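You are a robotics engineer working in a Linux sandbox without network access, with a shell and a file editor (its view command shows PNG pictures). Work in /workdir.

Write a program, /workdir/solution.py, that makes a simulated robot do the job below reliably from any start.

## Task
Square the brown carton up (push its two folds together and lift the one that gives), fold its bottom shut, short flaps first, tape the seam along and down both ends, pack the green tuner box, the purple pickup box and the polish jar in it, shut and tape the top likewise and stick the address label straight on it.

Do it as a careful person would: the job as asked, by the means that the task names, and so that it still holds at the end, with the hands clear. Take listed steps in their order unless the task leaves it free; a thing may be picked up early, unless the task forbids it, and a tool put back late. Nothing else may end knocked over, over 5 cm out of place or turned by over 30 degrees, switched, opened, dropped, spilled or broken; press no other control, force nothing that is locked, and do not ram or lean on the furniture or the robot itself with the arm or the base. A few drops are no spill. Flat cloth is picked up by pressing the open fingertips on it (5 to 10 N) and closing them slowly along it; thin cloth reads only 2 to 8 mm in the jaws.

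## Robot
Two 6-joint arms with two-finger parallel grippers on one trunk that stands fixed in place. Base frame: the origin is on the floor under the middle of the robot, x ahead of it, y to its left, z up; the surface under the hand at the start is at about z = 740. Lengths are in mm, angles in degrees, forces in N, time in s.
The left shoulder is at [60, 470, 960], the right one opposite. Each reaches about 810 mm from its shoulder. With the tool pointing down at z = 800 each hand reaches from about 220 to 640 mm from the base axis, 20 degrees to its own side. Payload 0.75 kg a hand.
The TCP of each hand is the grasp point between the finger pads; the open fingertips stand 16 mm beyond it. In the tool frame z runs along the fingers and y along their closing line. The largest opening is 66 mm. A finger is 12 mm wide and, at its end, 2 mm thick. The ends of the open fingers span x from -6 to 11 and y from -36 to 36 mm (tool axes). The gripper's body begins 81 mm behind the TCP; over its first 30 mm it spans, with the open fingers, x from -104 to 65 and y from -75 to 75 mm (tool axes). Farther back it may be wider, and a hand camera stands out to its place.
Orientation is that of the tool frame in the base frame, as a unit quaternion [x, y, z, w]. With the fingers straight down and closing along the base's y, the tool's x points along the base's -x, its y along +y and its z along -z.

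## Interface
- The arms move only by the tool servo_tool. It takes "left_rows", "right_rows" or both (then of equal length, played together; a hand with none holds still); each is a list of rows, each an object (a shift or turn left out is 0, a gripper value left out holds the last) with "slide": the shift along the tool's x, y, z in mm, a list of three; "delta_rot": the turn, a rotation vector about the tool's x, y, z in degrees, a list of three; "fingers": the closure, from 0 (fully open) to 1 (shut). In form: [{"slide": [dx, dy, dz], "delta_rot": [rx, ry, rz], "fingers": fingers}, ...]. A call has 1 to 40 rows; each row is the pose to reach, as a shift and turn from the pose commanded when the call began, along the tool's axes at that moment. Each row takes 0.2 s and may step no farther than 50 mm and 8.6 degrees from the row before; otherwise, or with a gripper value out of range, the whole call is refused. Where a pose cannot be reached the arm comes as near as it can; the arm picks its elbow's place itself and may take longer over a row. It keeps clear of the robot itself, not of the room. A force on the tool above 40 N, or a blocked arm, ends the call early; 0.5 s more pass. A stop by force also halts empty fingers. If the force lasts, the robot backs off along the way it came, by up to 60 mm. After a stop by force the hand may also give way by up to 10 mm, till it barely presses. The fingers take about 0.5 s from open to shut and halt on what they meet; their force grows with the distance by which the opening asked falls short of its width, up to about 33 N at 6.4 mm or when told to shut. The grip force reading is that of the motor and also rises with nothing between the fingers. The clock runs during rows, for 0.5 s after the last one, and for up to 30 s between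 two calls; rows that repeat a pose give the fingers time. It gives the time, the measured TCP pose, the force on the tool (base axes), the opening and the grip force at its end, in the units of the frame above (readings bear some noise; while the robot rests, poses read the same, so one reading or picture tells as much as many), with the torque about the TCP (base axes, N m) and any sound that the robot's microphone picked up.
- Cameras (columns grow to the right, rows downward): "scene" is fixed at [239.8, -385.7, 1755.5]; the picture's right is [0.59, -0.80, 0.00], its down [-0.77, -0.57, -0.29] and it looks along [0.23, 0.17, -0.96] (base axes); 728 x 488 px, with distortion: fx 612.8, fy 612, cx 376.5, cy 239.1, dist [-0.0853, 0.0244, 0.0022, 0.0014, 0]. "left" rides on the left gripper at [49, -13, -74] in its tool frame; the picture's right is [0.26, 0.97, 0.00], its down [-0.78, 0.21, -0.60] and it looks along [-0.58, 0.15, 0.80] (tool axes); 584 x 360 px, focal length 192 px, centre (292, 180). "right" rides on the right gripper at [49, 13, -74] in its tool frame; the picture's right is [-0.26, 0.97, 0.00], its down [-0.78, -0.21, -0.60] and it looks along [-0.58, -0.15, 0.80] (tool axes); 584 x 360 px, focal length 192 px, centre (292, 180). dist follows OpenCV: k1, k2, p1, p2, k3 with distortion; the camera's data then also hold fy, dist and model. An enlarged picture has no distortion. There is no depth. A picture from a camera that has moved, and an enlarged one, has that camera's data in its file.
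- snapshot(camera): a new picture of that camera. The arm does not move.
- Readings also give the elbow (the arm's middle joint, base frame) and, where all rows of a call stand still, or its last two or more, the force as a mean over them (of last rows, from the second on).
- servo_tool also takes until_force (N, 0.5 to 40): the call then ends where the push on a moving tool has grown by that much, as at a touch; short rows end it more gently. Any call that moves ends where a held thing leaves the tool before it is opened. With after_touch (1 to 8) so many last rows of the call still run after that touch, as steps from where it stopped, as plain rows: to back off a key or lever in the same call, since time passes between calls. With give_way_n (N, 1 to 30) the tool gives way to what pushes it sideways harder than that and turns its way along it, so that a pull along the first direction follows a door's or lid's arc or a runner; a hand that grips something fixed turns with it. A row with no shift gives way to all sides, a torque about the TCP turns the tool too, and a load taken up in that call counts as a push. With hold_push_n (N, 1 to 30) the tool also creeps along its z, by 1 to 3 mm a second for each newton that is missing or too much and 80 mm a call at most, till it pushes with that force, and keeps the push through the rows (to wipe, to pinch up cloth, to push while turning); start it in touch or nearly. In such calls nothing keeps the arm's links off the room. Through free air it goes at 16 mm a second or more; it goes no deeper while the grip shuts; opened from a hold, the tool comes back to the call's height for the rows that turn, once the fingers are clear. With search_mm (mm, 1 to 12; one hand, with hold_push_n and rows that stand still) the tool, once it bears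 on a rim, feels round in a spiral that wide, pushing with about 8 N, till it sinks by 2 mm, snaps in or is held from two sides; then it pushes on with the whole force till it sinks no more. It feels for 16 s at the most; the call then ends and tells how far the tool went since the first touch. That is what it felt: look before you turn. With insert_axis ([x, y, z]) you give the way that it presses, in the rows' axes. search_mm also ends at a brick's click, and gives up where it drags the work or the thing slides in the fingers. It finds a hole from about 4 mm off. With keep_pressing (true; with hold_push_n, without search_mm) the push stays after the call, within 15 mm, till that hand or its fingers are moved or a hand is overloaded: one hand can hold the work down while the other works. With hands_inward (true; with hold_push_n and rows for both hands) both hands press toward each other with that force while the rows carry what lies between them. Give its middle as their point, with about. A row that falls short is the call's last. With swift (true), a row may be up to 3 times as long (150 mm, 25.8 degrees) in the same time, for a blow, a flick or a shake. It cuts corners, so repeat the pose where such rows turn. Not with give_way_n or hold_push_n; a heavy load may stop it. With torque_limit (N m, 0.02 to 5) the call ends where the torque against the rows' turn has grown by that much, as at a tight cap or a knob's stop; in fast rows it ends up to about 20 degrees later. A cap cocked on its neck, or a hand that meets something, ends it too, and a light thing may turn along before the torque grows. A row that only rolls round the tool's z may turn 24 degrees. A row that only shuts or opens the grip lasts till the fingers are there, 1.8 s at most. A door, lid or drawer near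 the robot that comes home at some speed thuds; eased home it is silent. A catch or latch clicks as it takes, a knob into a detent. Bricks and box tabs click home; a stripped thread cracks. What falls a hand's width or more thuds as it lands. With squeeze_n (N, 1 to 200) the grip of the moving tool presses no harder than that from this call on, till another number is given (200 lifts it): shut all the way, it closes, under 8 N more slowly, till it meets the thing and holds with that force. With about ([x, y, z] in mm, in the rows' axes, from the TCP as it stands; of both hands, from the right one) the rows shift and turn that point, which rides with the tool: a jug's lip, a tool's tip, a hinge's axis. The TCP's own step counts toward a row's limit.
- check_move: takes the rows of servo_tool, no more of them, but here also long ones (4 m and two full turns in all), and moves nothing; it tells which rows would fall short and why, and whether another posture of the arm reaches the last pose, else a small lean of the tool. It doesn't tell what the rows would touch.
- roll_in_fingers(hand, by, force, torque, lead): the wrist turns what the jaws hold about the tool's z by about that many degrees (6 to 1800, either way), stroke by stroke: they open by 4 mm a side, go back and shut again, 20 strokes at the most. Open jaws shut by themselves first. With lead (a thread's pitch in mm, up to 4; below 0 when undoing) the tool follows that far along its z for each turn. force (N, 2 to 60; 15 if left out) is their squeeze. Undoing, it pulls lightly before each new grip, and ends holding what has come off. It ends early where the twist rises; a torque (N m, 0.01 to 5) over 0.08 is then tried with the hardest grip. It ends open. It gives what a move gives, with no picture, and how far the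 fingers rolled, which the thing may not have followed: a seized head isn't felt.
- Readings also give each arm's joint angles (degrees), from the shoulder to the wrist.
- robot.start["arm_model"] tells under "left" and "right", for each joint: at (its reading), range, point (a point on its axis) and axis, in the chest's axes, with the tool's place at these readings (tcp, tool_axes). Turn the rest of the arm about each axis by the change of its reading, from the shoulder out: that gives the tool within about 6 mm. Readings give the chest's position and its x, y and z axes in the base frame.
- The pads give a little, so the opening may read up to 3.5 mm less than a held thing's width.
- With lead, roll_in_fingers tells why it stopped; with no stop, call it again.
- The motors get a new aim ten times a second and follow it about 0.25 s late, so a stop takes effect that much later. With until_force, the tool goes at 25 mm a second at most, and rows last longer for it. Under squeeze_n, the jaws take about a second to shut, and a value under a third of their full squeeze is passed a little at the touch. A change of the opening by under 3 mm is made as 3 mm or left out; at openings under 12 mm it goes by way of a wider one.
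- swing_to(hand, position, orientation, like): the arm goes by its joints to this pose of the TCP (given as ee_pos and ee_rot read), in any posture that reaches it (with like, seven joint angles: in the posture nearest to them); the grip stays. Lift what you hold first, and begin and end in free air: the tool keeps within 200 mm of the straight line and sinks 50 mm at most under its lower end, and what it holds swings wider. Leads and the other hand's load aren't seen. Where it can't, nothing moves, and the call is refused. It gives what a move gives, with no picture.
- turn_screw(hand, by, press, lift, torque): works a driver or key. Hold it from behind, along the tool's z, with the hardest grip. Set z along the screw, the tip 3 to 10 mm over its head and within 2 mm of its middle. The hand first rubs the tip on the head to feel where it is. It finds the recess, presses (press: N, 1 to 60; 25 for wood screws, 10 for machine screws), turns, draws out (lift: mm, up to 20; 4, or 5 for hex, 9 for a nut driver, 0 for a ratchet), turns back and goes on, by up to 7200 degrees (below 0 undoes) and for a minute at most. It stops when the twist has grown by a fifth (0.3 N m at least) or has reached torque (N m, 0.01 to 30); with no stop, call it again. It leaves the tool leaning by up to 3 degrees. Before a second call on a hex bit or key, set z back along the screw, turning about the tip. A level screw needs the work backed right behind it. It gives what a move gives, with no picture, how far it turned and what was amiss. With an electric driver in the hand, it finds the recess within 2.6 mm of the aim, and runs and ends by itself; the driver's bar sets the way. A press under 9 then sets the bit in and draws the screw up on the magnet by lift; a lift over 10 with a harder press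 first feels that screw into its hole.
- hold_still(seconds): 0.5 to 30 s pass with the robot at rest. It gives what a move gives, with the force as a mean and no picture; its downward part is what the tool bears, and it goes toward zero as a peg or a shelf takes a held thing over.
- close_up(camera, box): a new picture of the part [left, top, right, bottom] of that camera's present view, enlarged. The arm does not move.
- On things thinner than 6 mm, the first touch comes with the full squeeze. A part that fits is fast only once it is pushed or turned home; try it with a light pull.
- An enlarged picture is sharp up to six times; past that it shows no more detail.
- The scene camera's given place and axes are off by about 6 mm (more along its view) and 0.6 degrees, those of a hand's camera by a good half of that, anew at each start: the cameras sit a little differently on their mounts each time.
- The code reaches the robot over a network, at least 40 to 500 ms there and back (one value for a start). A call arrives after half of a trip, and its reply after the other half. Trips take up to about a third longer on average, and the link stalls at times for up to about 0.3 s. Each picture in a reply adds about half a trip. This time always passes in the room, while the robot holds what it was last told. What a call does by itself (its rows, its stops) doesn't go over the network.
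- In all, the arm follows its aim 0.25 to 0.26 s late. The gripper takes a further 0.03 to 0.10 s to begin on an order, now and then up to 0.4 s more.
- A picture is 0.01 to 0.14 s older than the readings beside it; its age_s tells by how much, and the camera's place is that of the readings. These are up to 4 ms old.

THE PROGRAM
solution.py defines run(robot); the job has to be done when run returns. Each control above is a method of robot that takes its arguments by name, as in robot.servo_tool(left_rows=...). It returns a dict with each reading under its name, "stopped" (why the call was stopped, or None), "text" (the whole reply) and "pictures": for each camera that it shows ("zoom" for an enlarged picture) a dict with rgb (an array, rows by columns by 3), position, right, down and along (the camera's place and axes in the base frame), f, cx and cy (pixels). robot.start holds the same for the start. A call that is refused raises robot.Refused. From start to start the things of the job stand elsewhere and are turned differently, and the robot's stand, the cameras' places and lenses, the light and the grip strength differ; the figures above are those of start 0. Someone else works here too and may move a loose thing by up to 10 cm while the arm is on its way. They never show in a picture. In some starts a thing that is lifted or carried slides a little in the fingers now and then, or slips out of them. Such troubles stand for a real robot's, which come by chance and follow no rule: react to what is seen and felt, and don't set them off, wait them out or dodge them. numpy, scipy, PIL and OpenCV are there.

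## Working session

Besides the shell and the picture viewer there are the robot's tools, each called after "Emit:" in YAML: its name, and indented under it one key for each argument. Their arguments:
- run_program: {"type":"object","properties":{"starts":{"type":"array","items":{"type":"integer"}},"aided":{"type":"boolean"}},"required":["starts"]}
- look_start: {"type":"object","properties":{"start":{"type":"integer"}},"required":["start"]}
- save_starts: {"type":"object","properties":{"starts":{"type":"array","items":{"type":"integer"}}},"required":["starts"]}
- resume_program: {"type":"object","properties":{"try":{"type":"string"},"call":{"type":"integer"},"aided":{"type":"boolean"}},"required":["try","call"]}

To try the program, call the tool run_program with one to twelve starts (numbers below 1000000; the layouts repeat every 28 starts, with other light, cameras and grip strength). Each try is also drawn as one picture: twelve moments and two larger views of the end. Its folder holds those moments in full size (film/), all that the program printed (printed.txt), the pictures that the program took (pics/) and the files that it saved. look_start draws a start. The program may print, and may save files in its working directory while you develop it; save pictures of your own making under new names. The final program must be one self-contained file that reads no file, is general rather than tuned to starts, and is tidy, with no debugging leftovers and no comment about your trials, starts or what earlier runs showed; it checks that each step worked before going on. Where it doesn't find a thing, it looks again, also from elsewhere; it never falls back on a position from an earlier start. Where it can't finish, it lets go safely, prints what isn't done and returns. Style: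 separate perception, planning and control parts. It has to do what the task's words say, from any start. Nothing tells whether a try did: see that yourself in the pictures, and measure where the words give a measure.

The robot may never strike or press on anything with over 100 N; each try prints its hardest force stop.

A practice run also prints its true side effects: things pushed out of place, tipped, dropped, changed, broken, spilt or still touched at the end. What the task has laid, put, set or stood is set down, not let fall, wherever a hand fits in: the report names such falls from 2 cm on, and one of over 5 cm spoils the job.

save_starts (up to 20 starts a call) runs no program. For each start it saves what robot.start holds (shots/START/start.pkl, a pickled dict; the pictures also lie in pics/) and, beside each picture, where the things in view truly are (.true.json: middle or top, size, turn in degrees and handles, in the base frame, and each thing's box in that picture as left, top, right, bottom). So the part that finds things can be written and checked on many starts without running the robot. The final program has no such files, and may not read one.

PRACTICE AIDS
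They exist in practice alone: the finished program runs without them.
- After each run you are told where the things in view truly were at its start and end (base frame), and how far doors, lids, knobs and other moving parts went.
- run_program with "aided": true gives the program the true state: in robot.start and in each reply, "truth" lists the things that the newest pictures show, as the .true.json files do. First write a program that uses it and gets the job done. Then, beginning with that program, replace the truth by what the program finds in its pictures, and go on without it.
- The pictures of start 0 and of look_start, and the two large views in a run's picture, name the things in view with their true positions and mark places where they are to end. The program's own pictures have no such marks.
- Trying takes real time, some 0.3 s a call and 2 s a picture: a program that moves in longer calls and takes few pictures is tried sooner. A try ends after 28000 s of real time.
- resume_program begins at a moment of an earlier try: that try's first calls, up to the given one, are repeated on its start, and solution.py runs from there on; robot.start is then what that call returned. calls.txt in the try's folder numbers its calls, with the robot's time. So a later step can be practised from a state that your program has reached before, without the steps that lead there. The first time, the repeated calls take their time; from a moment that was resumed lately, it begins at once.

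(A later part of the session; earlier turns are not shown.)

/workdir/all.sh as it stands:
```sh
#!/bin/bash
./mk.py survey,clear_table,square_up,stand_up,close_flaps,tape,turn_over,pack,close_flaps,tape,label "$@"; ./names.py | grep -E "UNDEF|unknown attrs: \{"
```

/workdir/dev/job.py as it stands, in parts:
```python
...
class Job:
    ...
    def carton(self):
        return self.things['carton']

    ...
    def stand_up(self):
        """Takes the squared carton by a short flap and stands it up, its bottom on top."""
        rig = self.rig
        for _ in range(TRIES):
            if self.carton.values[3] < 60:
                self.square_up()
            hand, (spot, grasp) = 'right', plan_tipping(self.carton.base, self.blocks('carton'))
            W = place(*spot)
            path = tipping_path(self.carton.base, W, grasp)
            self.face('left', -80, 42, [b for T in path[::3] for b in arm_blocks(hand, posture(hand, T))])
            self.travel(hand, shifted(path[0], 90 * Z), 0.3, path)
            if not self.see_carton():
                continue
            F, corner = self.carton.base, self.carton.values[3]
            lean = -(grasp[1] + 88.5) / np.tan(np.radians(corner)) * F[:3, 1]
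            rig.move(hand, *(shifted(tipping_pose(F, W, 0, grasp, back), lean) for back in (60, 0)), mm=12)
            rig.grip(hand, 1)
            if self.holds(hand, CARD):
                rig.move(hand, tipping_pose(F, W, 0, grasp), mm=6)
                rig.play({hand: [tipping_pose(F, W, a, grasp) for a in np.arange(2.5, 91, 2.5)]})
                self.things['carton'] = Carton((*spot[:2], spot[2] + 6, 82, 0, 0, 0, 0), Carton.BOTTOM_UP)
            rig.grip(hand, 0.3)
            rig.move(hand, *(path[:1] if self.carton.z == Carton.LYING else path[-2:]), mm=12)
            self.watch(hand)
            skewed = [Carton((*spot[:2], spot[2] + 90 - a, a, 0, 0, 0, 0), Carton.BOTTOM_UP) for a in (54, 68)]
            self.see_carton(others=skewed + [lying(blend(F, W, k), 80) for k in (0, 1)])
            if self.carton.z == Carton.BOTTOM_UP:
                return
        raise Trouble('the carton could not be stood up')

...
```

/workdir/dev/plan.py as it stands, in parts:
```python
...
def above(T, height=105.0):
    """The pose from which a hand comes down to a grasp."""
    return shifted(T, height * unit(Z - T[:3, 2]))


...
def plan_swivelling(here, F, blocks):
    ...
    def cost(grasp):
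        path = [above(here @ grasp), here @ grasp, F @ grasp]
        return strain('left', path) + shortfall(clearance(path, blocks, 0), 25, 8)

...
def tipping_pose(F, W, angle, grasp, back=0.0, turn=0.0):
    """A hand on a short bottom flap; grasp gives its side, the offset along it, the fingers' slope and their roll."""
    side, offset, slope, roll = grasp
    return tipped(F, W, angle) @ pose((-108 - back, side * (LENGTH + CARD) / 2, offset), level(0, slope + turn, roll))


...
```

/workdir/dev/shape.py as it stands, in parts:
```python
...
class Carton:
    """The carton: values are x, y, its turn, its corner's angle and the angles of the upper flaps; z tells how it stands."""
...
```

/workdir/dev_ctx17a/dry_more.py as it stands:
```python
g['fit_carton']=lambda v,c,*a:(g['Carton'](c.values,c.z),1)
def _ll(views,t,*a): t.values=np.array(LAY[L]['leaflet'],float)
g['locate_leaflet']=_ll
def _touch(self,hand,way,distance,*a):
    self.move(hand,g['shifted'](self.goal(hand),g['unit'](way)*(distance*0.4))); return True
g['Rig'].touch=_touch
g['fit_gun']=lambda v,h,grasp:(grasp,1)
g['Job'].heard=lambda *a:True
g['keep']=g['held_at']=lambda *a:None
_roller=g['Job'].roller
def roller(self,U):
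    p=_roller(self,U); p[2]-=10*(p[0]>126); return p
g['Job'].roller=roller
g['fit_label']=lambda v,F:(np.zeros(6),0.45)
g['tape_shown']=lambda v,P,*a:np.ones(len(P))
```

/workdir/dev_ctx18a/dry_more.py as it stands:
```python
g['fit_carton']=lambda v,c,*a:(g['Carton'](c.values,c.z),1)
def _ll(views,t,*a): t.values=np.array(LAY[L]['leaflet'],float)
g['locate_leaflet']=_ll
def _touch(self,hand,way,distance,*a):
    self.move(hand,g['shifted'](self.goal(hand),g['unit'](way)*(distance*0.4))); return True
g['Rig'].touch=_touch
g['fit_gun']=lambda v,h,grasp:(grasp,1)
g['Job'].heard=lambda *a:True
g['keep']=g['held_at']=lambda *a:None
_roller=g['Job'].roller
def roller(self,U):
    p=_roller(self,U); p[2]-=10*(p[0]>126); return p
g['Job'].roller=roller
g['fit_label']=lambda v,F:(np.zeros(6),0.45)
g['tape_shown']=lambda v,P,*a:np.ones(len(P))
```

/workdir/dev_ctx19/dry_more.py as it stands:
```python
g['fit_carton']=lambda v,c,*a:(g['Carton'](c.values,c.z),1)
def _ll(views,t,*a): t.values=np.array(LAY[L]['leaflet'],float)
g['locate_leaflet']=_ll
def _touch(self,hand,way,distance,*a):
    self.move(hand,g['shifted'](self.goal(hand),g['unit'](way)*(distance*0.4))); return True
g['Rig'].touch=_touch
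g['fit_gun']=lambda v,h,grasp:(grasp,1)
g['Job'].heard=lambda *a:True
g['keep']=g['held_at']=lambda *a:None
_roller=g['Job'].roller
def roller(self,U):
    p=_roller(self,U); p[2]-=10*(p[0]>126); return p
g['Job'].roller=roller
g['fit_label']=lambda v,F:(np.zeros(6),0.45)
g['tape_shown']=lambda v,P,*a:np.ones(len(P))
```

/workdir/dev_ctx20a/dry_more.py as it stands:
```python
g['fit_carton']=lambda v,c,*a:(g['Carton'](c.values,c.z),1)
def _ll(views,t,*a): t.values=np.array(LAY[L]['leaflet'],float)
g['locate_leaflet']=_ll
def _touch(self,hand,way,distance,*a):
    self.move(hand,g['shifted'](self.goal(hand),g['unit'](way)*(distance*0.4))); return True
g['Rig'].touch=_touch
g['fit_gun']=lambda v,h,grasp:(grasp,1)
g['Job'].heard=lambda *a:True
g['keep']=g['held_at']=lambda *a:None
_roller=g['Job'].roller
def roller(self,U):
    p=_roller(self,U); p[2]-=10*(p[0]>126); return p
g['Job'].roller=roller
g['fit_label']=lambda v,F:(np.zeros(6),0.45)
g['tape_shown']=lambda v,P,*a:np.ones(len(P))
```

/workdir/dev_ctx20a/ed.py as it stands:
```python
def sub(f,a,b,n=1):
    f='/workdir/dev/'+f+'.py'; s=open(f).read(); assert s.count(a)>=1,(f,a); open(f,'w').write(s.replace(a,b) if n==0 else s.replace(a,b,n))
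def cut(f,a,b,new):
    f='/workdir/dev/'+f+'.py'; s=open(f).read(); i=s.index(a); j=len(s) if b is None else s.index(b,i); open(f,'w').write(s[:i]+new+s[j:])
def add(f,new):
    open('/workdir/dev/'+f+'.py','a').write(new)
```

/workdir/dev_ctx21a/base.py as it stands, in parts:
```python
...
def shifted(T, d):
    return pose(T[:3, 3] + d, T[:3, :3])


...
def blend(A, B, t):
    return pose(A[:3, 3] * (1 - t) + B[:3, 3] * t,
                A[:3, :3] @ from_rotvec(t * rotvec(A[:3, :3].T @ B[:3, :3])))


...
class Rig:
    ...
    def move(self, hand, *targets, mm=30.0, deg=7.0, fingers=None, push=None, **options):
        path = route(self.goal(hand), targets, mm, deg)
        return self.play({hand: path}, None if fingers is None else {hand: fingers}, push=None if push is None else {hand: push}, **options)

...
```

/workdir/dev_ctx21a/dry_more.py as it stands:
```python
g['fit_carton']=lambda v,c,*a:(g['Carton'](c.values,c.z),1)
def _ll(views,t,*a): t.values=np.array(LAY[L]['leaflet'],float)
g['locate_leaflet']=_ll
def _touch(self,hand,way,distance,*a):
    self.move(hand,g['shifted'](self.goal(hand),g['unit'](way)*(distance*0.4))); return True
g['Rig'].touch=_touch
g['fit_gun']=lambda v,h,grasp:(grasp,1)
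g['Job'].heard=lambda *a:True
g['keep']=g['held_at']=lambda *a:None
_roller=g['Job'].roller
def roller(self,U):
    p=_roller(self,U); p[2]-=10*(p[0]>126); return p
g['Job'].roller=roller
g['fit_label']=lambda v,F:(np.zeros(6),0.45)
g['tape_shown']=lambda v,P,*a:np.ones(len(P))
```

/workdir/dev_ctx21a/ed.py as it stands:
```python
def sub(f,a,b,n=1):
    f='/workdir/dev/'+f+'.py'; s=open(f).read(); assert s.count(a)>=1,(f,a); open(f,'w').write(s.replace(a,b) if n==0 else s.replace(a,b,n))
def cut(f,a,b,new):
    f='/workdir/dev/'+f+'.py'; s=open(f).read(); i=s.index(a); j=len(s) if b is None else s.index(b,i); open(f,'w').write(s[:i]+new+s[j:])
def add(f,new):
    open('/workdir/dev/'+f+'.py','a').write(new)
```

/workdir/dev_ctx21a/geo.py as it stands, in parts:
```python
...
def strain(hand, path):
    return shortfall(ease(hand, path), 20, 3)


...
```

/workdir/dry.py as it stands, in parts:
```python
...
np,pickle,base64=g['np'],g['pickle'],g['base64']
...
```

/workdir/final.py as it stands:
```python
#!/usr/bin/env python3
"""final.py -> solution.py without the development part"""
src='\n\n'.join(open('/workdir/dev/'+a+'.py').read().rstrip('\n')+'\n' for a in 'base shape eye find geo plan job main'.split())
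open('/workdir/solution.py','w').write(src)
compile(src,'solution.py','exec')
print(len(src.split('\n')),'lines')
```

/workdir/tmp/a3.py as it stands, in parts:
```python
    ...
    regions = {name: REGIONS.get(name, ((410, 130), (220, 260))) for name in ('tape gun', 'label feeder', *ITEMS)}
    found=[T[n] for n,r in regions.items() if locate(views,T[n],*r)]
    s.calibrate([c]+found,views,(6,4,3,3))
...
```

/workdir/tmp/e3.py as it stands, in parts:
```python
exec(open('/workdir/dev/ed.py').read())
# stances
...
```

```bash
cd /workdir; sed -i 's/if locate(views,T\[n\]/if _locate(views,T[n]/' tmp/a3.py; cd runs; L=$(ls -d 099_* 097_start27 097_start32 2>/dev/null); L2=$(ls -d 09[3-6]_* | head -24); cd ..; (python3 dev/t9.py "$(cat tmp/a3.py)" $L 2>&1 | cut -c1-200 > tmp/o1.txt & python3 dev/t9.py "$(cat tmp/a3.py)" $(for d in $L2; do grep -q "survey done" runs/$d/log.txt && echo $d; done | head -12) 2>&1 | cut -c1-200 > tmp/o2.txt; wait); cat tmp/o1.txt tmp/o2.txt
```

```text
start27 | 1.00 0.99 0.90 > 1.00 1.00 0.90 | err [-6.3  3.1 -0.2] [-6.4  3.6 -0.1] 4 | dL [-0.   0.1 -0.1  0.   0.1 -0.1] dR [ 0.1 -0.  -0.   0.  -0.   0. ] | max 4.4
start16 | 0.98 0.99 0.99 > 0.99 0.99 0.99 | err [1.1 0.8 0.1] [1.5 0.6 0.1] 5 | dL [-0.   0.  -0.1  0.   0.   0. ] dR [-0.   0.  -0.  -0.  -0.   0.1] | max 2.3
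start29 | 0.99 0.98 0.72 > 0.98 0.97 0.69 | err [-1.8  0.2 -0.2] [-1.7 -0.4 -0.2] 5 | dL [ 0.   0.2 -0.2  0.   0.  -0.2] dR [-0.1  0.1  0.  -0.  -0.   0.2] | max 2.9
start30 | 0.97 0.98 0.98 > 0.96 0.98 0.98 | err [-0.8  5.6  0.2] [-0.2  5.4  0.1] 5 | dL [ 0.   0.2 -0.2 -0.  -0.  -0.1] dR [-0.  -0.  -0.1 -0.   0.1 -0. ] | max 4.5
start31 | 0.97 0.95 0.86 > 0.97 0.95 0.86 | err [ 4.6 -5.3 -1.4] [ 4.3 -5.5 -1.4] 5 | dL [ 0.  -0.1  0.1  0.   0.  -0. ] dR [-0.   0.   0.1 -0.  -0.  -0.1] | max 4.0
start35 | 0.96 0.92 0.98 > 0.97 0.92 0.97 | err [3.3 4.8 0. ] [ 3.4  4.8 -0.1] 5 | dL [-0.   0.2 -0.2  0.   0.1 -0.2] dR [-0.  -0.1  0.1  0.  -0.   0.2] | max 2.8
start42 | 0.96 0.89 0.84 > 0.96 0.89 0.82 | err [ 0.2 -2.1 -1.1] [-0.7 -2.5 -1. ] 5 | dL [ 0.   0.  -0.1  0.1  0.  -0.1] dR [-0.   0.1  0.1  0.  -0.1  0.1] | max 1.9
start43 | 0.99 0.99 0.98 > 0.99 1.00 0.98 | err [-1.2  2.5  0.9] [-1.2  1.5  0.8] 5 | dL [ 0.   0.3 -0.3  0.1  0.1 -0.1] dR [-0.2  0.2  0.  -0.  -0.1 -0.1] | max 1.8
start50 | 0.95 0.19 0.81 > 0.94 0.96 0.80 | err [-1.9 -3.3 -1.5] [ 0.2 -1.5 -1. ] 5 | dL [-0.2  0.3 -0.2 -0.   0.  -0. ] dR [-3.1 -0.4 -0.1  4.7  1.  -3.9] | max 5.8
start54 | 1.00 0.99 0.97 > 0.99 0.99 0.97 | err [-1.8 -2.6 -0.7] [-2.3 -1.8 -0.6] 5 | dL [-0.   0.1 -0.1  0.   0.1 -0.4] dR [ 0.1 -0.   0.2  0.  -0.2  0. ] | max 4.4
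start84 | 0.98 0.99 0.94 > 0.98 0.99 0.94 | err [-0.9  0.1  0.5] [-1.4 -0.9  0.4] 5 | dL [ 0.1 -0.1  0.   0.   0.   0. ] dR [-0.1  0.2  0.1 -0.  -0.1 -0. ] | max 4.3
start11 | 0.98 0.98 0.99 > 0.99 0.98 1.00 | err [ 2.6 -1.2 -0.3] [ 3.4 -1.9 -0.4] 5 | dL [ 0.  -0.  -0.  -0.   0.  -0.2] dR [-0.1 -0.1  0.1  0.  -0.1  0. ] | max 4.8
start13 | 1.00 0.99 0.95 > 1.00 0.98 0.96 | err [4.  4.1 0.5] [3.4 4.9 0.5] 5 | dL [-0.   0.1 -0.1  0.   0.1 -0.1] dR [ 0.1 -0.2  0.2  0.  -0.   0.1] | max 2.2
start14 | 0.96 0.89 0.86 > 0.96 0.89 0.86 | err [-0.9 -2.1 -1.1] [-1.2 -2.6 -1. ] 5 | dL [-0.   0.3 -0.3  0.1  0.1  0. ] dR [-0.   0.1  0.  -0.  -0.   0.1] | max 2.0
start15 | 0.99 0.99 1.00 > 0.98 1.00 1.00 | err [-1.   3.8  0.8] [-1.2  3.3  0.8] 5 | dL [-0.   0.1 -0.1  0.   0.  -0.1] dR [-0.1  0.1  0.1 -0.  -0.1 -0.1] | max 1.7
start28 | 0.96 0.99 0.96 > 0.97 0.99 0.97 | err [-1.8  1.3  0.6] [-2.1  0.9  0.5] 5 | dL [ 0.  -0.  -0.1  0.   0.1 -0.1] dR [-0.   0.   0.  -0.   0.   0.2] | max 4.5
start3 | 0.97 0.94 0.89 > 0.96 0.94 0.88 | err [ 6.1 -5.8 -1.4] [ 5.  -5.2 -1.3] 5 | dL [ 0.1 -0.4  0.4 -0.1 -0.1  0.1] dR [ 0.1 -0.   0.1  0.  -0.1 -0. ] | max 3.9
start44 | 0.98 0.97 1.00 > 0.97 0.98 1.00 | err [1.7 2.3 0.3] [2.  1.8 0.2] 5 | dL [-0.   0.3 -0.3  0.   0.1 -0.1] dR [-0.   0.  -0.1  0.   0.1  0. ] | max 2.6
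start5 | 0.96 0.95 0.97 > 0.95 0.97 0.97 | err [ 8.5 11.   0.6] [ 8.3 12.1  0.6] 5 | dL [-0.1  0.4 -0.4  0.1  0.3 -0.2] dR [ 0.2 -0.1  0.1  0.  -0.1  0.1] | max 3.9
start7 | 0.97 0.92 0.97 > 0.97 0.92 0.97 | err [3.1 4.5 0.2] [3.5 4.7 0.1] 5 | dL [-0.   0.1 -0.1 -0.   0.  -0. ] dR [-0.  -0.1  0.1  0.  -0.1  0.2] | max 2.9
start8 | 0.98 0.99 1.00 > 0.98 0.99 1.00 | err [3.8 6.8 0.7] [3.9 6.7 0.7] 5 | dL [ 0.  -0.1  0.1 -0.  -0.1  0.1] dR [ 0.   0.2 -0.1  0.   0.   0.2] | max 2.7
```

```bash
cd /workdir; python3 - <<'E'
exec(open('/workdir/dev/ed.py').read())
sub('job','''            rig.move(hand, *(shifted(tipping_pose(F, W, 0, grasp, back), lean) for back in (60, 0)), mm=12)
''','''            before, astride = (shifted(tipping_pose(F, W, 0, grasp, back), lean) for back in (60, 0))
            rig.move(hand, shifted(before, 60 * Z), before, astride, mm=12)
''')
sub('job','''            rig.move(hand, *(path[:1] if self.carton.z == Carton.LYING else path[-2:]), mm=12)''','''            rig.move(hand, *([before] if self.carton.z == Carton.LYING else path[-2:]), mm=12)''')
sub('plan','''        path = [above(here @ grasp), here @ grasp, F @ grasp]
        return strain('left', path)''','''        path = [above(here @ grasp)] + [blend(here, F, t) @ grasp for t in np.linspace(0, 1, 5)]
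        return strain('left', path)''')
E
./all.sh >/dev/null; timeout 300 ./dry.py 5 | tail -5; ./final.py; ./names.py; cp -r dev dev_ctx22a; sed -n 460,948p dev/job.py
```

```text
  File "<string>", line 999, in find_mounts
  File "<string>", line 765, in fit
  File "<string>", line 740, in measure
AttributeError: 'NoneType' object has no attribute 'pose'

2640 lines
unused: run
unused methods: 
unknown attrs: set()
twice: {'ERRORS'}
                             {hand: [1.0 if row[2] <= CARD else 1 - row[2] / 66 for row in rows]}, loose=True, **options)

    def fold_right(self, grasp):
        """Bends the pinched right flap in, and pushes it on so far that it stays bent."""
        H = self.carton.hinge('right')
        self.turn_flap('right', H, grasp, [(a, a, CARD, 62) for a in np.linspace(0, 48, 9)] + fold_stages(48, SHORT_FOLD), push={'right': 0 * Z})
        self.rig.move('right', *(shifted(flap_pose(H, grasp, 90, 0, 56, 58), z * Z) for z in (0, 115)), mm=20)
        self.busy.remove('right')
        self.carton.values[6] = 50

    def press_down(self, hand, T, force, most, aside=0 * Z):
        """Takes a hand down to a pose against the flaps' spring, pushing as hard as it takes, and then also aside."""
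        rig, arm, more = self.rig, self.rig.arm[hand], 0.0
        rig.move(hand, T, mm=7, push=-force * Z, loose=True)
        while arm.lag[2] < -3.5 and force + more < most:
            more = min(more + 1 - arm.lag[2] / 5, most - force)
            rig.move(hand, T, push=more * aside - (force + more) * Z, loose=True)

    def ease_off(self, hand):
        """Lessens a hand's push where a flap has given way under it."""
        arm = self.rig.arm[hand]
        if arm.lag[2] > 5:
            self.rig.move(hand, arm.goal, push=min(arm.push[2] + arm.lag[2] / 2.5, -3) * Z)

    def pin_right(self, pin):
        """The right hand holds the right flap down, which also keeps the corners square."""
        self.ease_off('left')
        path = pin_path(self.carton, pin)
        self.travel('right', shifted(path[0], 25 * Z), 1, path)
        self.busy.append('right')
        self.follow_carton()
        path = pin_path(self.carton, pin)
        self.rig.move('right', *path[:2], mm=15, push=0 * Z)
        self.press_down('right', path[2], 7, 20)
        self.carton.values[6] = 100
        self.follow_carton()

    def fold_left(self, grasp):
        """The left hand's inner finger bends the left flap in by its top, then pushes it down near its hinge."""
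        rig = self.rig
        self.leave_flap('left')
        self.busy.append('left')
        self.travel('left', shifted(left_push(self.carton.hinge('back'), grasp, -20, 62, 66), 50 * Z), 0, back_flap_path(self.carton, grasp)[1:])
        self.follow_carton()
        H, self.carton.values[4] = self.carton.hinge('back'), 100
        for radius, opening, angles in ((62, 66, np.arange(-20, 66, 5.0)), (39, 40, np.arange(15, 101, 5.0))):
            rig.move('left', left_push(H, grasp, angles[0], 62, 66), mm=15, push=0 * Z)
            rig.move('left', left_push(H, grasp, angles[0], radius, opening), mm=10, fingers=1 - opening / 66)
            forces = [H[:3, :3] @ ry(-a) @ X * -0.7 * crease_torque(a, WIDTH) / radius for a in angles]
            rig.play({'left': [left_push(H, grasp, a, radius, opening) for a in angles]}, push={'left': forces})
        self.press_down('left', left_push(H, grasp, 100), 7.5, 21, self.carton.frame[:3, :3] @ vec(-0.5, -0.4, 0))
        if rig.arm['left'].push[2] < -11:
            rig.move('left', left_push(H, grasp, 100), push=-9 * Z)
        self.ease_off('left')

    def bend_back(self, grasp):
        """The left hand levers the back flap over the short ones, and pinches its foot; gives the hinge that it went by."""
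        rig = self.rig
        for attempt in range(3):
            self.ease_off('left')
            H = self.carton.hinge('back') @ pose(4 * attempt * Z)
            rig.play({'left': [lever_pose(H, grasp, turn) for turn in (0, 0, *np.linspace(0, LEVERED, 5))]}, {'left': 1 - 22 / 66},
                     push={'left': min(rig.arm['left'].push[2], -6) * Z}, loose=True)
            rig.play({'left': [low_pinch(H, grasp, a) for a in (LEVERED, LEVERED, *np.linspace(LEVERED, PINCH_FOLD, 7))]}, {'left': 1},
                     push={'left': -4 * Z}, loose=True)
            if rig.arm['left'].width < 6:
                return H
            rig.move('left', lever_pose(H, grasp, LEVERED), fingers=1 - 22 / 66, loose=True)
            rig.move('left', lever_pose(H, grasp, 0), loose=True)
            self.follow_carton()
        raise Trouble('the back flap does not bend')

    def take_over(self, grasp):
        """The right hand pinches the half bent back flap; gives its hinge."""
        rig = self.rig
        self.carton.values[4:] = 92, 0, 92, 50
        for _ in range(3):
            rig.move('right', high_pinch(self.carton.hinge('back'), grasp, 50, 50) @ pose((0, 0, -55)), fingers=0.35)
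            self.follow_carton()
            H = self.carton.hinge('back')
            rig.move('right', high_pinch(H, grasp, 50, 50) @ pose((0, 0, -45)), high_pinch(H, grasp, 50, 50), mm=12)
            rig.grip('right', 1)
            if self.holds('right', CARD):
                return H
            rig.grip('right', 0.35)
        raise Trouble('the back flap could not be taken over')

    def hand_over(self, low, pin, high):
        """The left hand bends the back flap over the short ones and leaves it to the right one; gives its hinge."""
        rig, lifted = self.rig, pin_path(self.carton, pin)[1]
        held = self.bend_back(low)
        rig.move('right', lifted, shifted(lifted, 30 * Z - 45 * held[:3, 0]), mm=20, push=0 * Z)
        H = self.take_over(high)
        rows = [(10, 0), (18, 0), (26, 0)] + [(26, back) for back in (5, 10, 17, 25, 35, 47, 60)]
        path = [low_pinch(held, low, PINCH_FOLD - 3, *row) for row in rows]
        path += [shifted(path[-1], x * H[:3, 0]) for x in (10, 20, 30, 40)] + [shifted(path[-1], 40 * H[:3, 0] + z * Z) for z in (20, 40, 60)]
        rig.play({'left': path, 'right': [high_pinch(H, high, 54, 54)]}, {'left': [1 - row[0] / 66 for row in rows]},
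                 push={'left': np.zeros((len(path), 3)), 'right': -4 * Z}, loose=True)
        self.busy.remove('left')
        return H

    def flatten(self, hand, H, grasp, rows, force):
        """Takes a hand on a long flap through rows of the flap's angle, the hand's turn and the opening, and presses."""
        self.rig.play({hand: [high_pinch(H, grasp, *row) for row in rows]}, {hand: [1 - row[2] / 66 * (row[2] > CARD) for row in rows]},
                      push={hand: [np.interp(row[0], (0, 54, 66, 91), (0, 4, 10, 13)) * -Z for row in rows]}, loose=True)
        self.press_down(hand, self.rig.goal(hand), force, force + 3)
        if self.rig.arm[hand].lag[2] > 9:
            raise Trouble('a long flap has slipped away')

    def fold_long(self, H, back, front):
        """Each hand lays its long flap flat while the other one keeps the carton from sliding; the left one ends on both."""
        self.take_flap('left', 'front', lambda: (front[:3], front_flap_path(self.carton, front)), FROM_THE_END)
        for rows in (FLATTENING + TILTING, SHUTTING):
            self.flatten('right', H, back, rows, 13)
        self.carton.values[[4, 6, 7]] = 90
        self.follow_carton()
        H = self.carton.hinge('front')
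        H = shifted(H, (self.rig.at('left') - high_pinch(H, front, 0, 0))[:3, 3] @ H[:3, 0] * H[:3, 0])
        self.flatten('left', H, front, [(a, a, CARD) for a in range(0, 56, 6)] + FLATTENING + STRADDLING, 19)
        self.carton.values[5] = 90

    def close_flaps(self):
        """Folds the short flaps and then the long ones; the left hand stays on the seam."""
        rig, blocks = self.rig, self.blocks('carton')
        if self.carton.z == Carton.TOP_UP:
            self.open_flap('front')
        spot = plan_work(self.carton.z, blocks, self.carton.values[:2])
        there = standing(spot, self.carton.z)
        back, pin = best(BACK_GRASPS, lambda g: back_flap_cost(there, g, blocks), 'fold the back flap', 12), plan_pin(there, blocks)
        hold, way = best(FRONT_GRASPS, lambda g: front_flap_cost(there, g, blocks), 'fold the front flap', 12), plan_high_pinch(there, pin, blocks)
        grasp = self.take_right(spot, arm_blocks('left', posture('left', back_flap_path(there, back)[0]))[2:])
        self.pull_square(there, back, grasp)
        self.spread('left', 'back', back)
        self.fold_right(grasp)
        self.take_flap('right', 'back', lambda: (best(BACK_HOLDS, lambda g: holding_cost(self.carton, g, blocks), 'hold the carton', 12), ()), FROM_NEAR)
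        self.fold_left(back)
        self.leave_flap('right', FROM_NEAR)
        self.pin_right(pin)
        self.fold_long(self.hand_over(back, pin, way), way, hold)
        seam, clear = rig.goal('left'), rig.goal('right') @ pose(-35 * Z)
        if rig.arm['left'].lag[2] < -3.5:
            rig.move('left', seam, push=-12 * Z)
        rig.move('right', shifted(rig.goal('right'), 2 * Z), push=0 * Z)
        rig.move('right', clear, shifted(clear, 60 * Z), mm=12)
        self.busy.remove('right')
        self.press_down('left', seam, 19, 22)

    def pick_gun(self):
        """Takes the tape gun up; gives the frame in which it was found lying."""
        rig, gun, arm, found = self.rig, self.things['tape gun'], self.rig.arm['right'], []
        for _ in range(2 * TRIES):
            before = gun.frame
            T = plan_gun(before, GUN_GRASP)
            self.travel('right', shifted(T, 110 * Z), 0.2, [T])
            if not self.see('right', gun) or gap(before, gun.frame)[0] > 20 or gap(before, gun.frame)[1] > 10:
                continue
            T, self.on_gun, found = gun.frame @ inv(before) @ T, GUN_GRASP, found + [gun.frame]
            if rig.lower('right', *(shifted(T, height * Z) for height in (45, 20, 0))):
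                arm.load, arm.point = [(3, apply(inv(GUN_GRASP), (-15, -8, 0)), 3 * Z)], apply(inv(GUN_GRASP), ROLLER)
                self.held['right'] = apply(inv(GUN_GRASP), GUN)
                rig.grip('right', 1)
                if self.lift('right', GUN_WIDTH, [shifted(T, 110 * Z)]):
                    return found[0]
            rig.move('right', shifted(T, 110 * Z))
        raise Trouble('the tape gun could not be taken up')

    def take_gun(self, U):
        """Brings the tape gun to the carton's right end; gives the frame in which it lay."""
        found, path = [], gun_path(U, TAPE_START + TAPE_OVER + TAPE_MIDDLE + TAPE_ALONG)
        for _ in range(TRIES):
            found.append(self.pick_gun())
            if self.carry('right', self.things['tape gun'], GUN_WIDTH, gun_pose(U, *GUN_SHOWN[0]), path):
                return found[0]
        raise Trouble('the tape gun keeps slipping')

    def return_gun(self, home):
        gun = self.things['tape gun']
        for _ in range(TRIES):
            T = plan_gun(home, self.on_gun)
            if self.carry('right', gun, GUN_WIDTH, shifted(T, 110 * Z), [T]):
                self.put('right', T, 0.2)
                gun.values, gun.z = vec(*home[:2, 3], heading(home[:, 0])), TABLE
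                self.see('right', gun)
            shift, turn = gap(gun.frame, home)
            if shift < 22 and turn < 14:
                return
            self.pick_gun()
        raise Trouble('the tape gun could not be put back')

    def see_gun(self, U):
        """Shows the gun to the cameras beside the carton's right end, to learn how it lies in the fingers."""
        rig = self.rig
        for row in GUN_SHOWN:
            rig.move('right', gun_pose(U, *row, self.on_gun), mm=15)
            views = [self.sight.view(camera) for camera in ('left', 'scene')]
            for view in views:
                view.hide(self.carton.solids, 3)
            grasp, agreement = fit_gun(views, rig.at('right'), self.on_gun)
            if agreement > 0.35:
                self.on_gun = grasp
                return
        raise Trouble('the tape gun is not to be seen in the hand')

    def heard(self, sound):
        return bool(re.search(r'heard:.*\b' + sound, self.rig.reply['text']))

    def roll(self, U, rows, step=6.0):
        """Takes the roller through some rows."""
        arm, tool = self.rig.arm['right'], pose(-ROLLER) @ self.on_gun
        path, pushes = [arm.goal @ inv(tool)], [arm.push]
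        for x, z, lean, along, up in rows:
            T, push = gun_pose(U, x, z, lean, pose(ROLLER)), U[:3, :3] @ vec(along, 0, up)
            n = max(len(line(path[-1], T, step, 4)), int(np.linalg.norm(push - pushes[-1]) / 3) + 1)
            path += [blend(path[-1], T, (i + 1) / n) for i in range(n)]
            pushes += list(np.linspace(pushes[-1], push, n + 1)[1:])
        self.rig.play({'right': [T @ tool for T in path[1:]]}, push={'right': pushes[1:]}, loose=True)

    def roller(self, U):
        return apply(inv(U) @ self.rig.at('right') @ inv(self.on_gun), ROLLER)

    def feel_wall(self, U, row, slack):
        """Presses the roller on an end wall; gives the seam's frame, set right by where that wall is met."""
        self.roll(U, [row], 4)
        for most in (8, 4):
            off = self.roller(U)[0] - row[0]
            if abs(off) < slack:
                break
            U = shifted(U, np.clip(off, -most, most) * U[:3, 0])
            self.roll(U, [row], 4)
        return U

    def start_tape(self, U):
        """Presses the tape's end on the right end wall, and rolls up that wall."""
        rig = self.rig
        rig.move('right', *gun_path(U, TAPE_START, self.on_gun), mm=15, push=0 * Z)
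        rig.trim('right')
        for _ in range(3):
            self.roll(U, [(*TAPE_UP[0][:3], 0, 0)], 4)
            U = self.feel_wall(U, TAPE_UP[0], 3.5)
            self.roll(U, TAPE_UP[1:], 4)
            if self.heard('rip'):
                return U
            self.roll(U, TAPE_AGAIN)
            U = shifted(U, 4 * U[:3, 0])
        raise Trouble('the tape would not catch')

    def climb_on(self, U):
        """Takes the roller over the right end's edge, against the tape's pull, and on to the seam's middle."""
        for lift in (0, 7, 14):
            self.roll(shifted(U, lift * Z), TAPE_OVER[:-1])
            self.roll(U, TAPE_OVER[-1:])
            x, _, z = self.roller(U)
            if x > TAPE_OVER[-1][0] - 2 and z > 3:
                return self.roll(U, TAPE_MIDDLE)
        raise Trouble('the tape gun does not get onto the seam')

    def climb_off(self, U):
        """Rolls on till the roller has sunk over the left end's edge; gives the seam's frame, set right by that edge."""
        self.roll(U, TAPE_ALONG[1:], 7)
        x, *rest = TAPE_ALONG[-1]
        top = self.roller(U)[2]
        while self.roller(U)[2] > top - 4.5 and x < 150:
            top, x = max(top, self.roller(U)[2]), x + 4
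            self.roll(U, [(x, *rest)])
        U = shifted(U, (self.roller(U)[0] - TAPE_DOWN[0][0]) * U[:3, 0])
        for _ in range(4):
            self.roll(U, TAPE_DOWN[:1], 4)
            if self.roller(U)[2] < TAPE_DOWN[0][1] + 3:
                break
            U = shifted(U, 4 * U[:3, 0])
        return U

    def end_tape(self, U):
        """Rolls down the left end wall and cuts the tape."""
        for attempt in range(3):
            if attempt:
                U = shifted(U, -4 * U[:3, 0])
                self.roll(U, TAPE_DOWN[1:2], 4)
            U = self.feel_wall(U, TAPE_DOWN[1], 2.5)
            self.roll(U, TAPE_DOWN[2:], 4)
            if self.heard('rip') and self.roller(U)[0] > TAPE_DOWN[-1][0] - 6.5:
                break
        for row in TAPE_CUT:
            self.roll(U, [row])
            if self.heard('snap'):
                break
        self.rig.move('right', shifted(self.rig.goal('right'), 25 * U[:3, 0] + 10 * Z), push=0 * Z, mm=8)
        self.rig.move('right', *gun_path(U, TAPE_OFF, self.on_gun), mm=20)
        self.rig.arm['right'].bias[:] = 0

    def hold_seam(self):
        """The left hand presses on both long flaps at the seam's left end."""
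        blocks = self.blocks('carton')
        grasp = best(FRONT_GRASPS, lambda g: front_flap_cost(self.carton, g, blocks), 'hold the seam', 12)
        T = high_pinch(self.carton.hinge('front'), grasp, *STRADDLING[-1])
        self.travel('left', shifted(T, 40 * Z), 1 - STRADDLING[-1][2] / 66, [T])
        self.busy.append('left')
        self.rig.move('left', shifted(T, 10 * Z), mm=15)
        self.press_down('left', T, 19, 22)

    def steady(self, point, way):
        """The left hand goes from the seam to press on the back flap beside the gun's way."""
        rig = self.rig
        over, near, on = (reaching(self.carton.seam, np.add(point, d), way) for d in ((20, -10, 25), (0, 0, 6), (0, 0, -2)))
        rig.move('left', shifted(rig.goal('left'), 10 * Z), push=0 * Z, mm=3)
        rig.move('left', shifted(rig.goal('left'), 10 * Z + 25 * self.carton.seam[:3, 0]), mm=15)
        rig.move('left', over, near, fingers=1)
        rig.move('left', on, mm=2, push=-16 * Z)

    def lay_tape(self):
        """Draws a strip from the right end wall to the left one. The left hand stays on the seam till the tape holds it."""
        rig, U = self.rig, self.carton.seam
        steadying = plan_steadying(self.carton, self.blocks('carton'))
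        if 'left' not in self.busy:
            self.hold_seam()
        home = self.take_gun(U)
        self.see_gun(U)
        self.climb_on(self.start_tape(U))
        self.steady(*steadying)
        self.roll(U, TAPE_ALONG[:1])
        self.follow_carton(apply(rig.at('right') @ inv(self.on_gun), ROLL), apply(rig.at('right') @ inv(self.on_gun), STRIP))
        self.end_tape(self.climb_off(self.carton.seam))
        self.busy.remove('left')
        rig.move('left', shifted(rig.goal('left'), 50 * Z), push=0 * Z)
        self.return_gun(home)

    def tape(self):
        """Tapes the seam, till the cameras see the tape all along it and down both ends."""
        self.watch('right')
        self.see_carton()
        for _ in range(3):
            self.lay_tape()
            for hand in HANDS:
                self.face(hand, heading(-SIDE[hand] * self.carton.seam[:3, 0]), 32)
            self.see_carton(1.0)
            if tape_is_whole(self.views, self.carton):
                return
            self.slide_back()
        self.flaws.append('the tape was not seen all along a seam and down both of its ends')

    def turn_over(self):
        """Takes the carton between both hands, rolls it over and sets it down on its bottom."""
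        rig = self.rig
        for _ in range(TRIES):
            spot, rows, grasps = plan_turning(self.carton, self.blocks('carton'))
            for hand in HANDS:
                path = carrying_path(rows, hand, *grasps[hand])
                self.travel(hand, path[0], 0, path[1:])
            if self.see_carton(1.0):
                break
        start = self.carton.frame @ pose(R=rot(X, 180)) @ BALANCE
        rows = [(blend(start, rows[0][0], min(1, i / 20)) @ inv(rows[0][0]) @ M, a, b) for i, (M, a, b) in enumerate(rows)]
        paths = {h: carrying_path(rows, h, *grasps[h])[1:-1] for h in HANDS}
        inward = {h: np.array([-SIDE[h] * M[:3, 0] for M, _, _ in rows]) for h in HANDS}
        rig.both(*(shifted(paths[h][0], -16 * inward[h][0]) for h in HANDS), mm=15)
        rig.both(*(paths[h][0] for h in HANDS), mm=4)
        rig.play({h: paths[h][:1] * 4 for h in HANDS}, push={h: SQUEEZE * inward[h][0] for h in HANDS})
        for a, b in ((1, 21), (21, 29), (29, 61), (61, 73)):
            rig.play({h: paths[h][a:b] for h in HANDS}, push={h: SQUEEZE * inward[h][a:b] for h in HANDS}, loose=True)
        for height in (22, 14, 7, 1, -4):
            rig.both(*(shifted(paths[h][-1], height * Z) for h in HANDS), mm=4, loose=True)
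            if sum(rig.arm[h].lag[2] for h in HANDS) < -12:
                break
        ends = {h: shifted(rig.goal(h), -rig.arm[h].lag[2] * Z) for h in HANDS}
        rig.both(*(shifted(ends[h], -12 * inward[h][-1]) for h in HANDS), mm=3, push=dict.fromkeys(HANDS, 0 * Z), loose=True)
        rig.both(*(shifted(ends[h], -20 * inward[h][-1] + 45 * Z) for h in HANDS), mm=15)
        self.things['carton'] = standing(spot, Carton.TOP_UP)
        self.watch(*HANDS)
        self.see_carton()

    def set_in(self, thing, spot, grasp, turn):
        """Lowers a held thing into the carton; tells whether it is in there."""
        rig = self.rig

        def way_in(aside):
            aside += np.clip(0.7 * (self.carton.flap('back') - self.carton.flap('front')), -5, 5)
            return packing_path(shifted(packed_frame(self.carton, spot, turn) @ grasp, aside * self.carton.frame[:3, 1]))

        for aside in (0, 0, 4, -4, 8, -8):
            if not self.carry('right', thing, thing.size[1], way_in(aside)[0], way_in(aside)):
                return self.carton.blocks[0].distance(thing.frame[:3, 3] + 20 * Z) < 0
            if self.see_carton():
                path = way_in(aside)
                rig.trim('right')
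                through = rig.lower('right', *path[:-1], shifted(path[-1], 16 * Z)) or not self.holds('right', thing.size[1])
                if through:
                    self.put('right', path[-1])
                rig.move('right', path[0], mm=20)
                if through:
                    return True
        raise Trouble('the %s does not go into the carton' % thing.name)

    def pack(self):
        """Takes the things from the platform and sets them in the carton."""
        inside, heights = [], dict.fromkeys(PACKING.values(), 0.0)
        self.move_to_work()
        for side in ('front', 'back'):
            if self.carton.flap(side) > 3.5:
                self.open_flap(side)
        for name, along in PACKING.items():
            thing, spot = self.things[name], (along, heights[along])
            self.watch('left')
            for _ in range(TRIES):
                grasp, _, turn = self.pick('right', thing, packings('right', self.carton, name, spot, wall_blocks(self.carton) + inside))
                if self.set_in(thing, spot, grasp, turn):
                    break
            else:
                raise Trouble('the %s keeps slipping' % name)
            thing.values = None
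            inside.append(standing_block(packed_frame(self.carton, spot, turn), thing.size))
            heights[along] += thing.size[2]

    def see_label(self, F):
        return fit_label([self.sight.view(camera) for camera in HANDS + ('scene',)], F)

    def take_label(self):
        """Pinches the label where it stands out from the feeder, peels it off and brings it over the carton; gives how to lay it."""
        rig, feeder = self.rig, self.things['label feeder']
        for attempt in range(TRIES):
            if not locate([self.look_at('left', apply(feeder.frame, ON_FEEDER[:3, 3]), 240)], feeder, feeder.values[:2], 30):
                self.look_for('left', feeder, feeder.values[:2], 160)
            pinch, slope, *laying = plan_label(feeder, self.carton, self.blocks('label feeder', 'carton'))
            path = peeling_path(feeder.frame @ ON_FEEDER, pinch, slope)
            self.travel('left', path[0], 0.55, path)
            off, agreement = self.see_label(feeder.frame @ ON_FEEDER)
            if attempt == 0 and (agreement < 0.4 or np.hypot(*off[:2]) > 8):
                continue
            rig.move('left', path[1], mm=15)
            rig.trim('left')
            rig.move('left', path[2], mm=6)
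            rig.grip('left', 1)
            rig.move('left', *path[3:5], mm=3, loose=True)
            rig.move('left', path[5], mm=10, loose=True)
            self.held['left'] = lattice((-55, 65), (0,), (16, 75))
            path = laying_path(label_place(self.carton, laying[1]), pinch, laying[0])
            self.travel('left', path[0], then=path)
            if self.see_label(feeder.frame @ ON_FEEDER)[1] < 0.5:
                return pinch, *laying
            self.held['left'], rig.arm['left'].bias[:] = None, 0
        raise Trouble('the label could not be peeled off')

    def dab(self, F, way, points):
        """The right hand's fingertips press on a label at points that are each given by x and the jaws' opening."""
        steps = [(x, opening, z, force) for x, opening in points for z, force in ((9, 0), (9, 0), (4, 0), (0, 3), (-1, 8), (-1, 8), (-1, 8), (9, 0))]
        self.rig.play({'right': [reaching(F, (x, 0, z), way) for x, _, z, _ in steps]}, {'right': [1 - s[1] / 66 for s in steps]},
                      push={'right': [-s[3] * Z for s in steps]}, loose=True)

    def label(self):
        """Lays the label on the carton's top, square to its edges, and presses it on."""
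        rig = self.rig
        self.slide_back()
        self.watch('right')
        pinch, slope, shift = self.take_label()
        self.follow_carton()
        F = label_place(self.carton, shift)
        path = laying_path(F, pinch, slope)
        way = plan_dabbing(F, path[4])
        self.travel('right', reaching(F, (50, 0, 110), way), 0)
        rig.move('left', *path[:2], mm=12)
        rig.trim('left')
        rig.move('left', path[1])
        off, agreement = self.see_label(rig.at('left') @ inv(label_pose(pose(), pinch, 0)))
        if agreement > 0.6:
            path = laying_path(F @ inv(pose((*off[:2], 0), rz(off[5]))), pinch, slope)
        rig.move('left', *path[1:5], mm=2.5, loose=True)
        rig.move('right', reaching(F, (14, 0, 20), way), mm=15)
        self.dab(F, way, [(14, 58), (14, 30), (14, 0)])
        rig.move('right', reaching(F, (8, 0, 4), way), reaching(F, (8, 0, -1), way), mm=3, push=-8 * Z)
        rig.move('left', shifted(path[4], 5 * Z), fingers=0.82, loose=True)
        rig.move('left', path[5], mm=3, loose=True)
        rig.move('left', path[6], mm=15, loose=True)
        self.held['left'], rig.arm['left'].bias[:] = None, 0
        rig.move('right', reaching(F, (8, 0, 9), way), push=0 * Z)
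        self.dab(F, way, [(0, 0), (0, 30), (0, 58), (-14, 58), (-14, 30), (-14, 0)])
        rig.move('right', reaching(F, (12, 0, 90), way), fingers=0, loose=True)
        self.watch(*HANDS)
        off, agreement = self.see_label(F)
        if agreement < 0.4 or abs(off[5]) > 10:
            raise Trouble('the label is not seen to lie straight on the carton')

    def let_go(self):
        """Puts what is held back where it was taken, opens the hands and lifts them clear."""
        for hand, T in self.taken.items():
            if T is None:
                self.rig.grip(hand, 0.3, push={hand: 0 * Z}, loose=True)
            self.rig.move(hand, shifted(self.rig.goal(hand), 70 * Z), mm=12, push=0 * Z, loose=True)
        for hand, T in self.taken.items():
            if T is not None:
                self.travel(hand, shifted(T, 90 * Z), then=[T])
```

```bash
cd /workdir; grep -n "calibrate" dry.py dev/dry_more.py | cut -c1-200; sed -i 's/^\(.*\)Sight.calibrate *=/\1Sight.find_mounts=lambda *a:None; Sight.calibrate=/' dry.py dev/dry_more.py; grep -n "calibrate" dry.py dev/dry_more.py | cut -c1-200; ./all.sh >/dev/null; timeout 300 ./dry.py 5 | tail -4 | cut -c1-200; ./final.py
```

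```text
dry.py:42:g['Sight'].view=lambda s,*a,**k:Blind(); g['Sight'].calibrate=lambda *a:1; g['Job'].holds=lambda *a:True
dry.py:42:g['Sight'].view=lambda s,*a,**k:Blind(); g['Sight'].calibrate=lambda *a:1; g['Job'].holds=lambda *a:True
  File "<string>", line 765, in fit
  File "<string>", line 740, in measure
AttributeError: 'NoneType' object has no attribute 'pose'

2640 lines
```

```bash
cd /workdir; sed -i "s/g\['Sight'\].calibrate=lambda/g['Sight'].find_mounts=g['Sight'].calibrate=lambda/" dry.py; ./all.sh >/dev/null; timeout 300 ./dry.py 5 | tail -4 | cut -c1-200; ./final.py; head -12 solution.py
```

```text
dry ok 5 t=953 cpu 54
2640 lines
import copy
import re
from itertools import accumulate

import numpy as np
import cv2
from scipy.optimize import least_squares
from scipy.spatial.transform import Rotation

HANDS = ('left', 'right')
SIDE = {'left': 1.0, 'right': -1.0}
TABLE = 740.0
```

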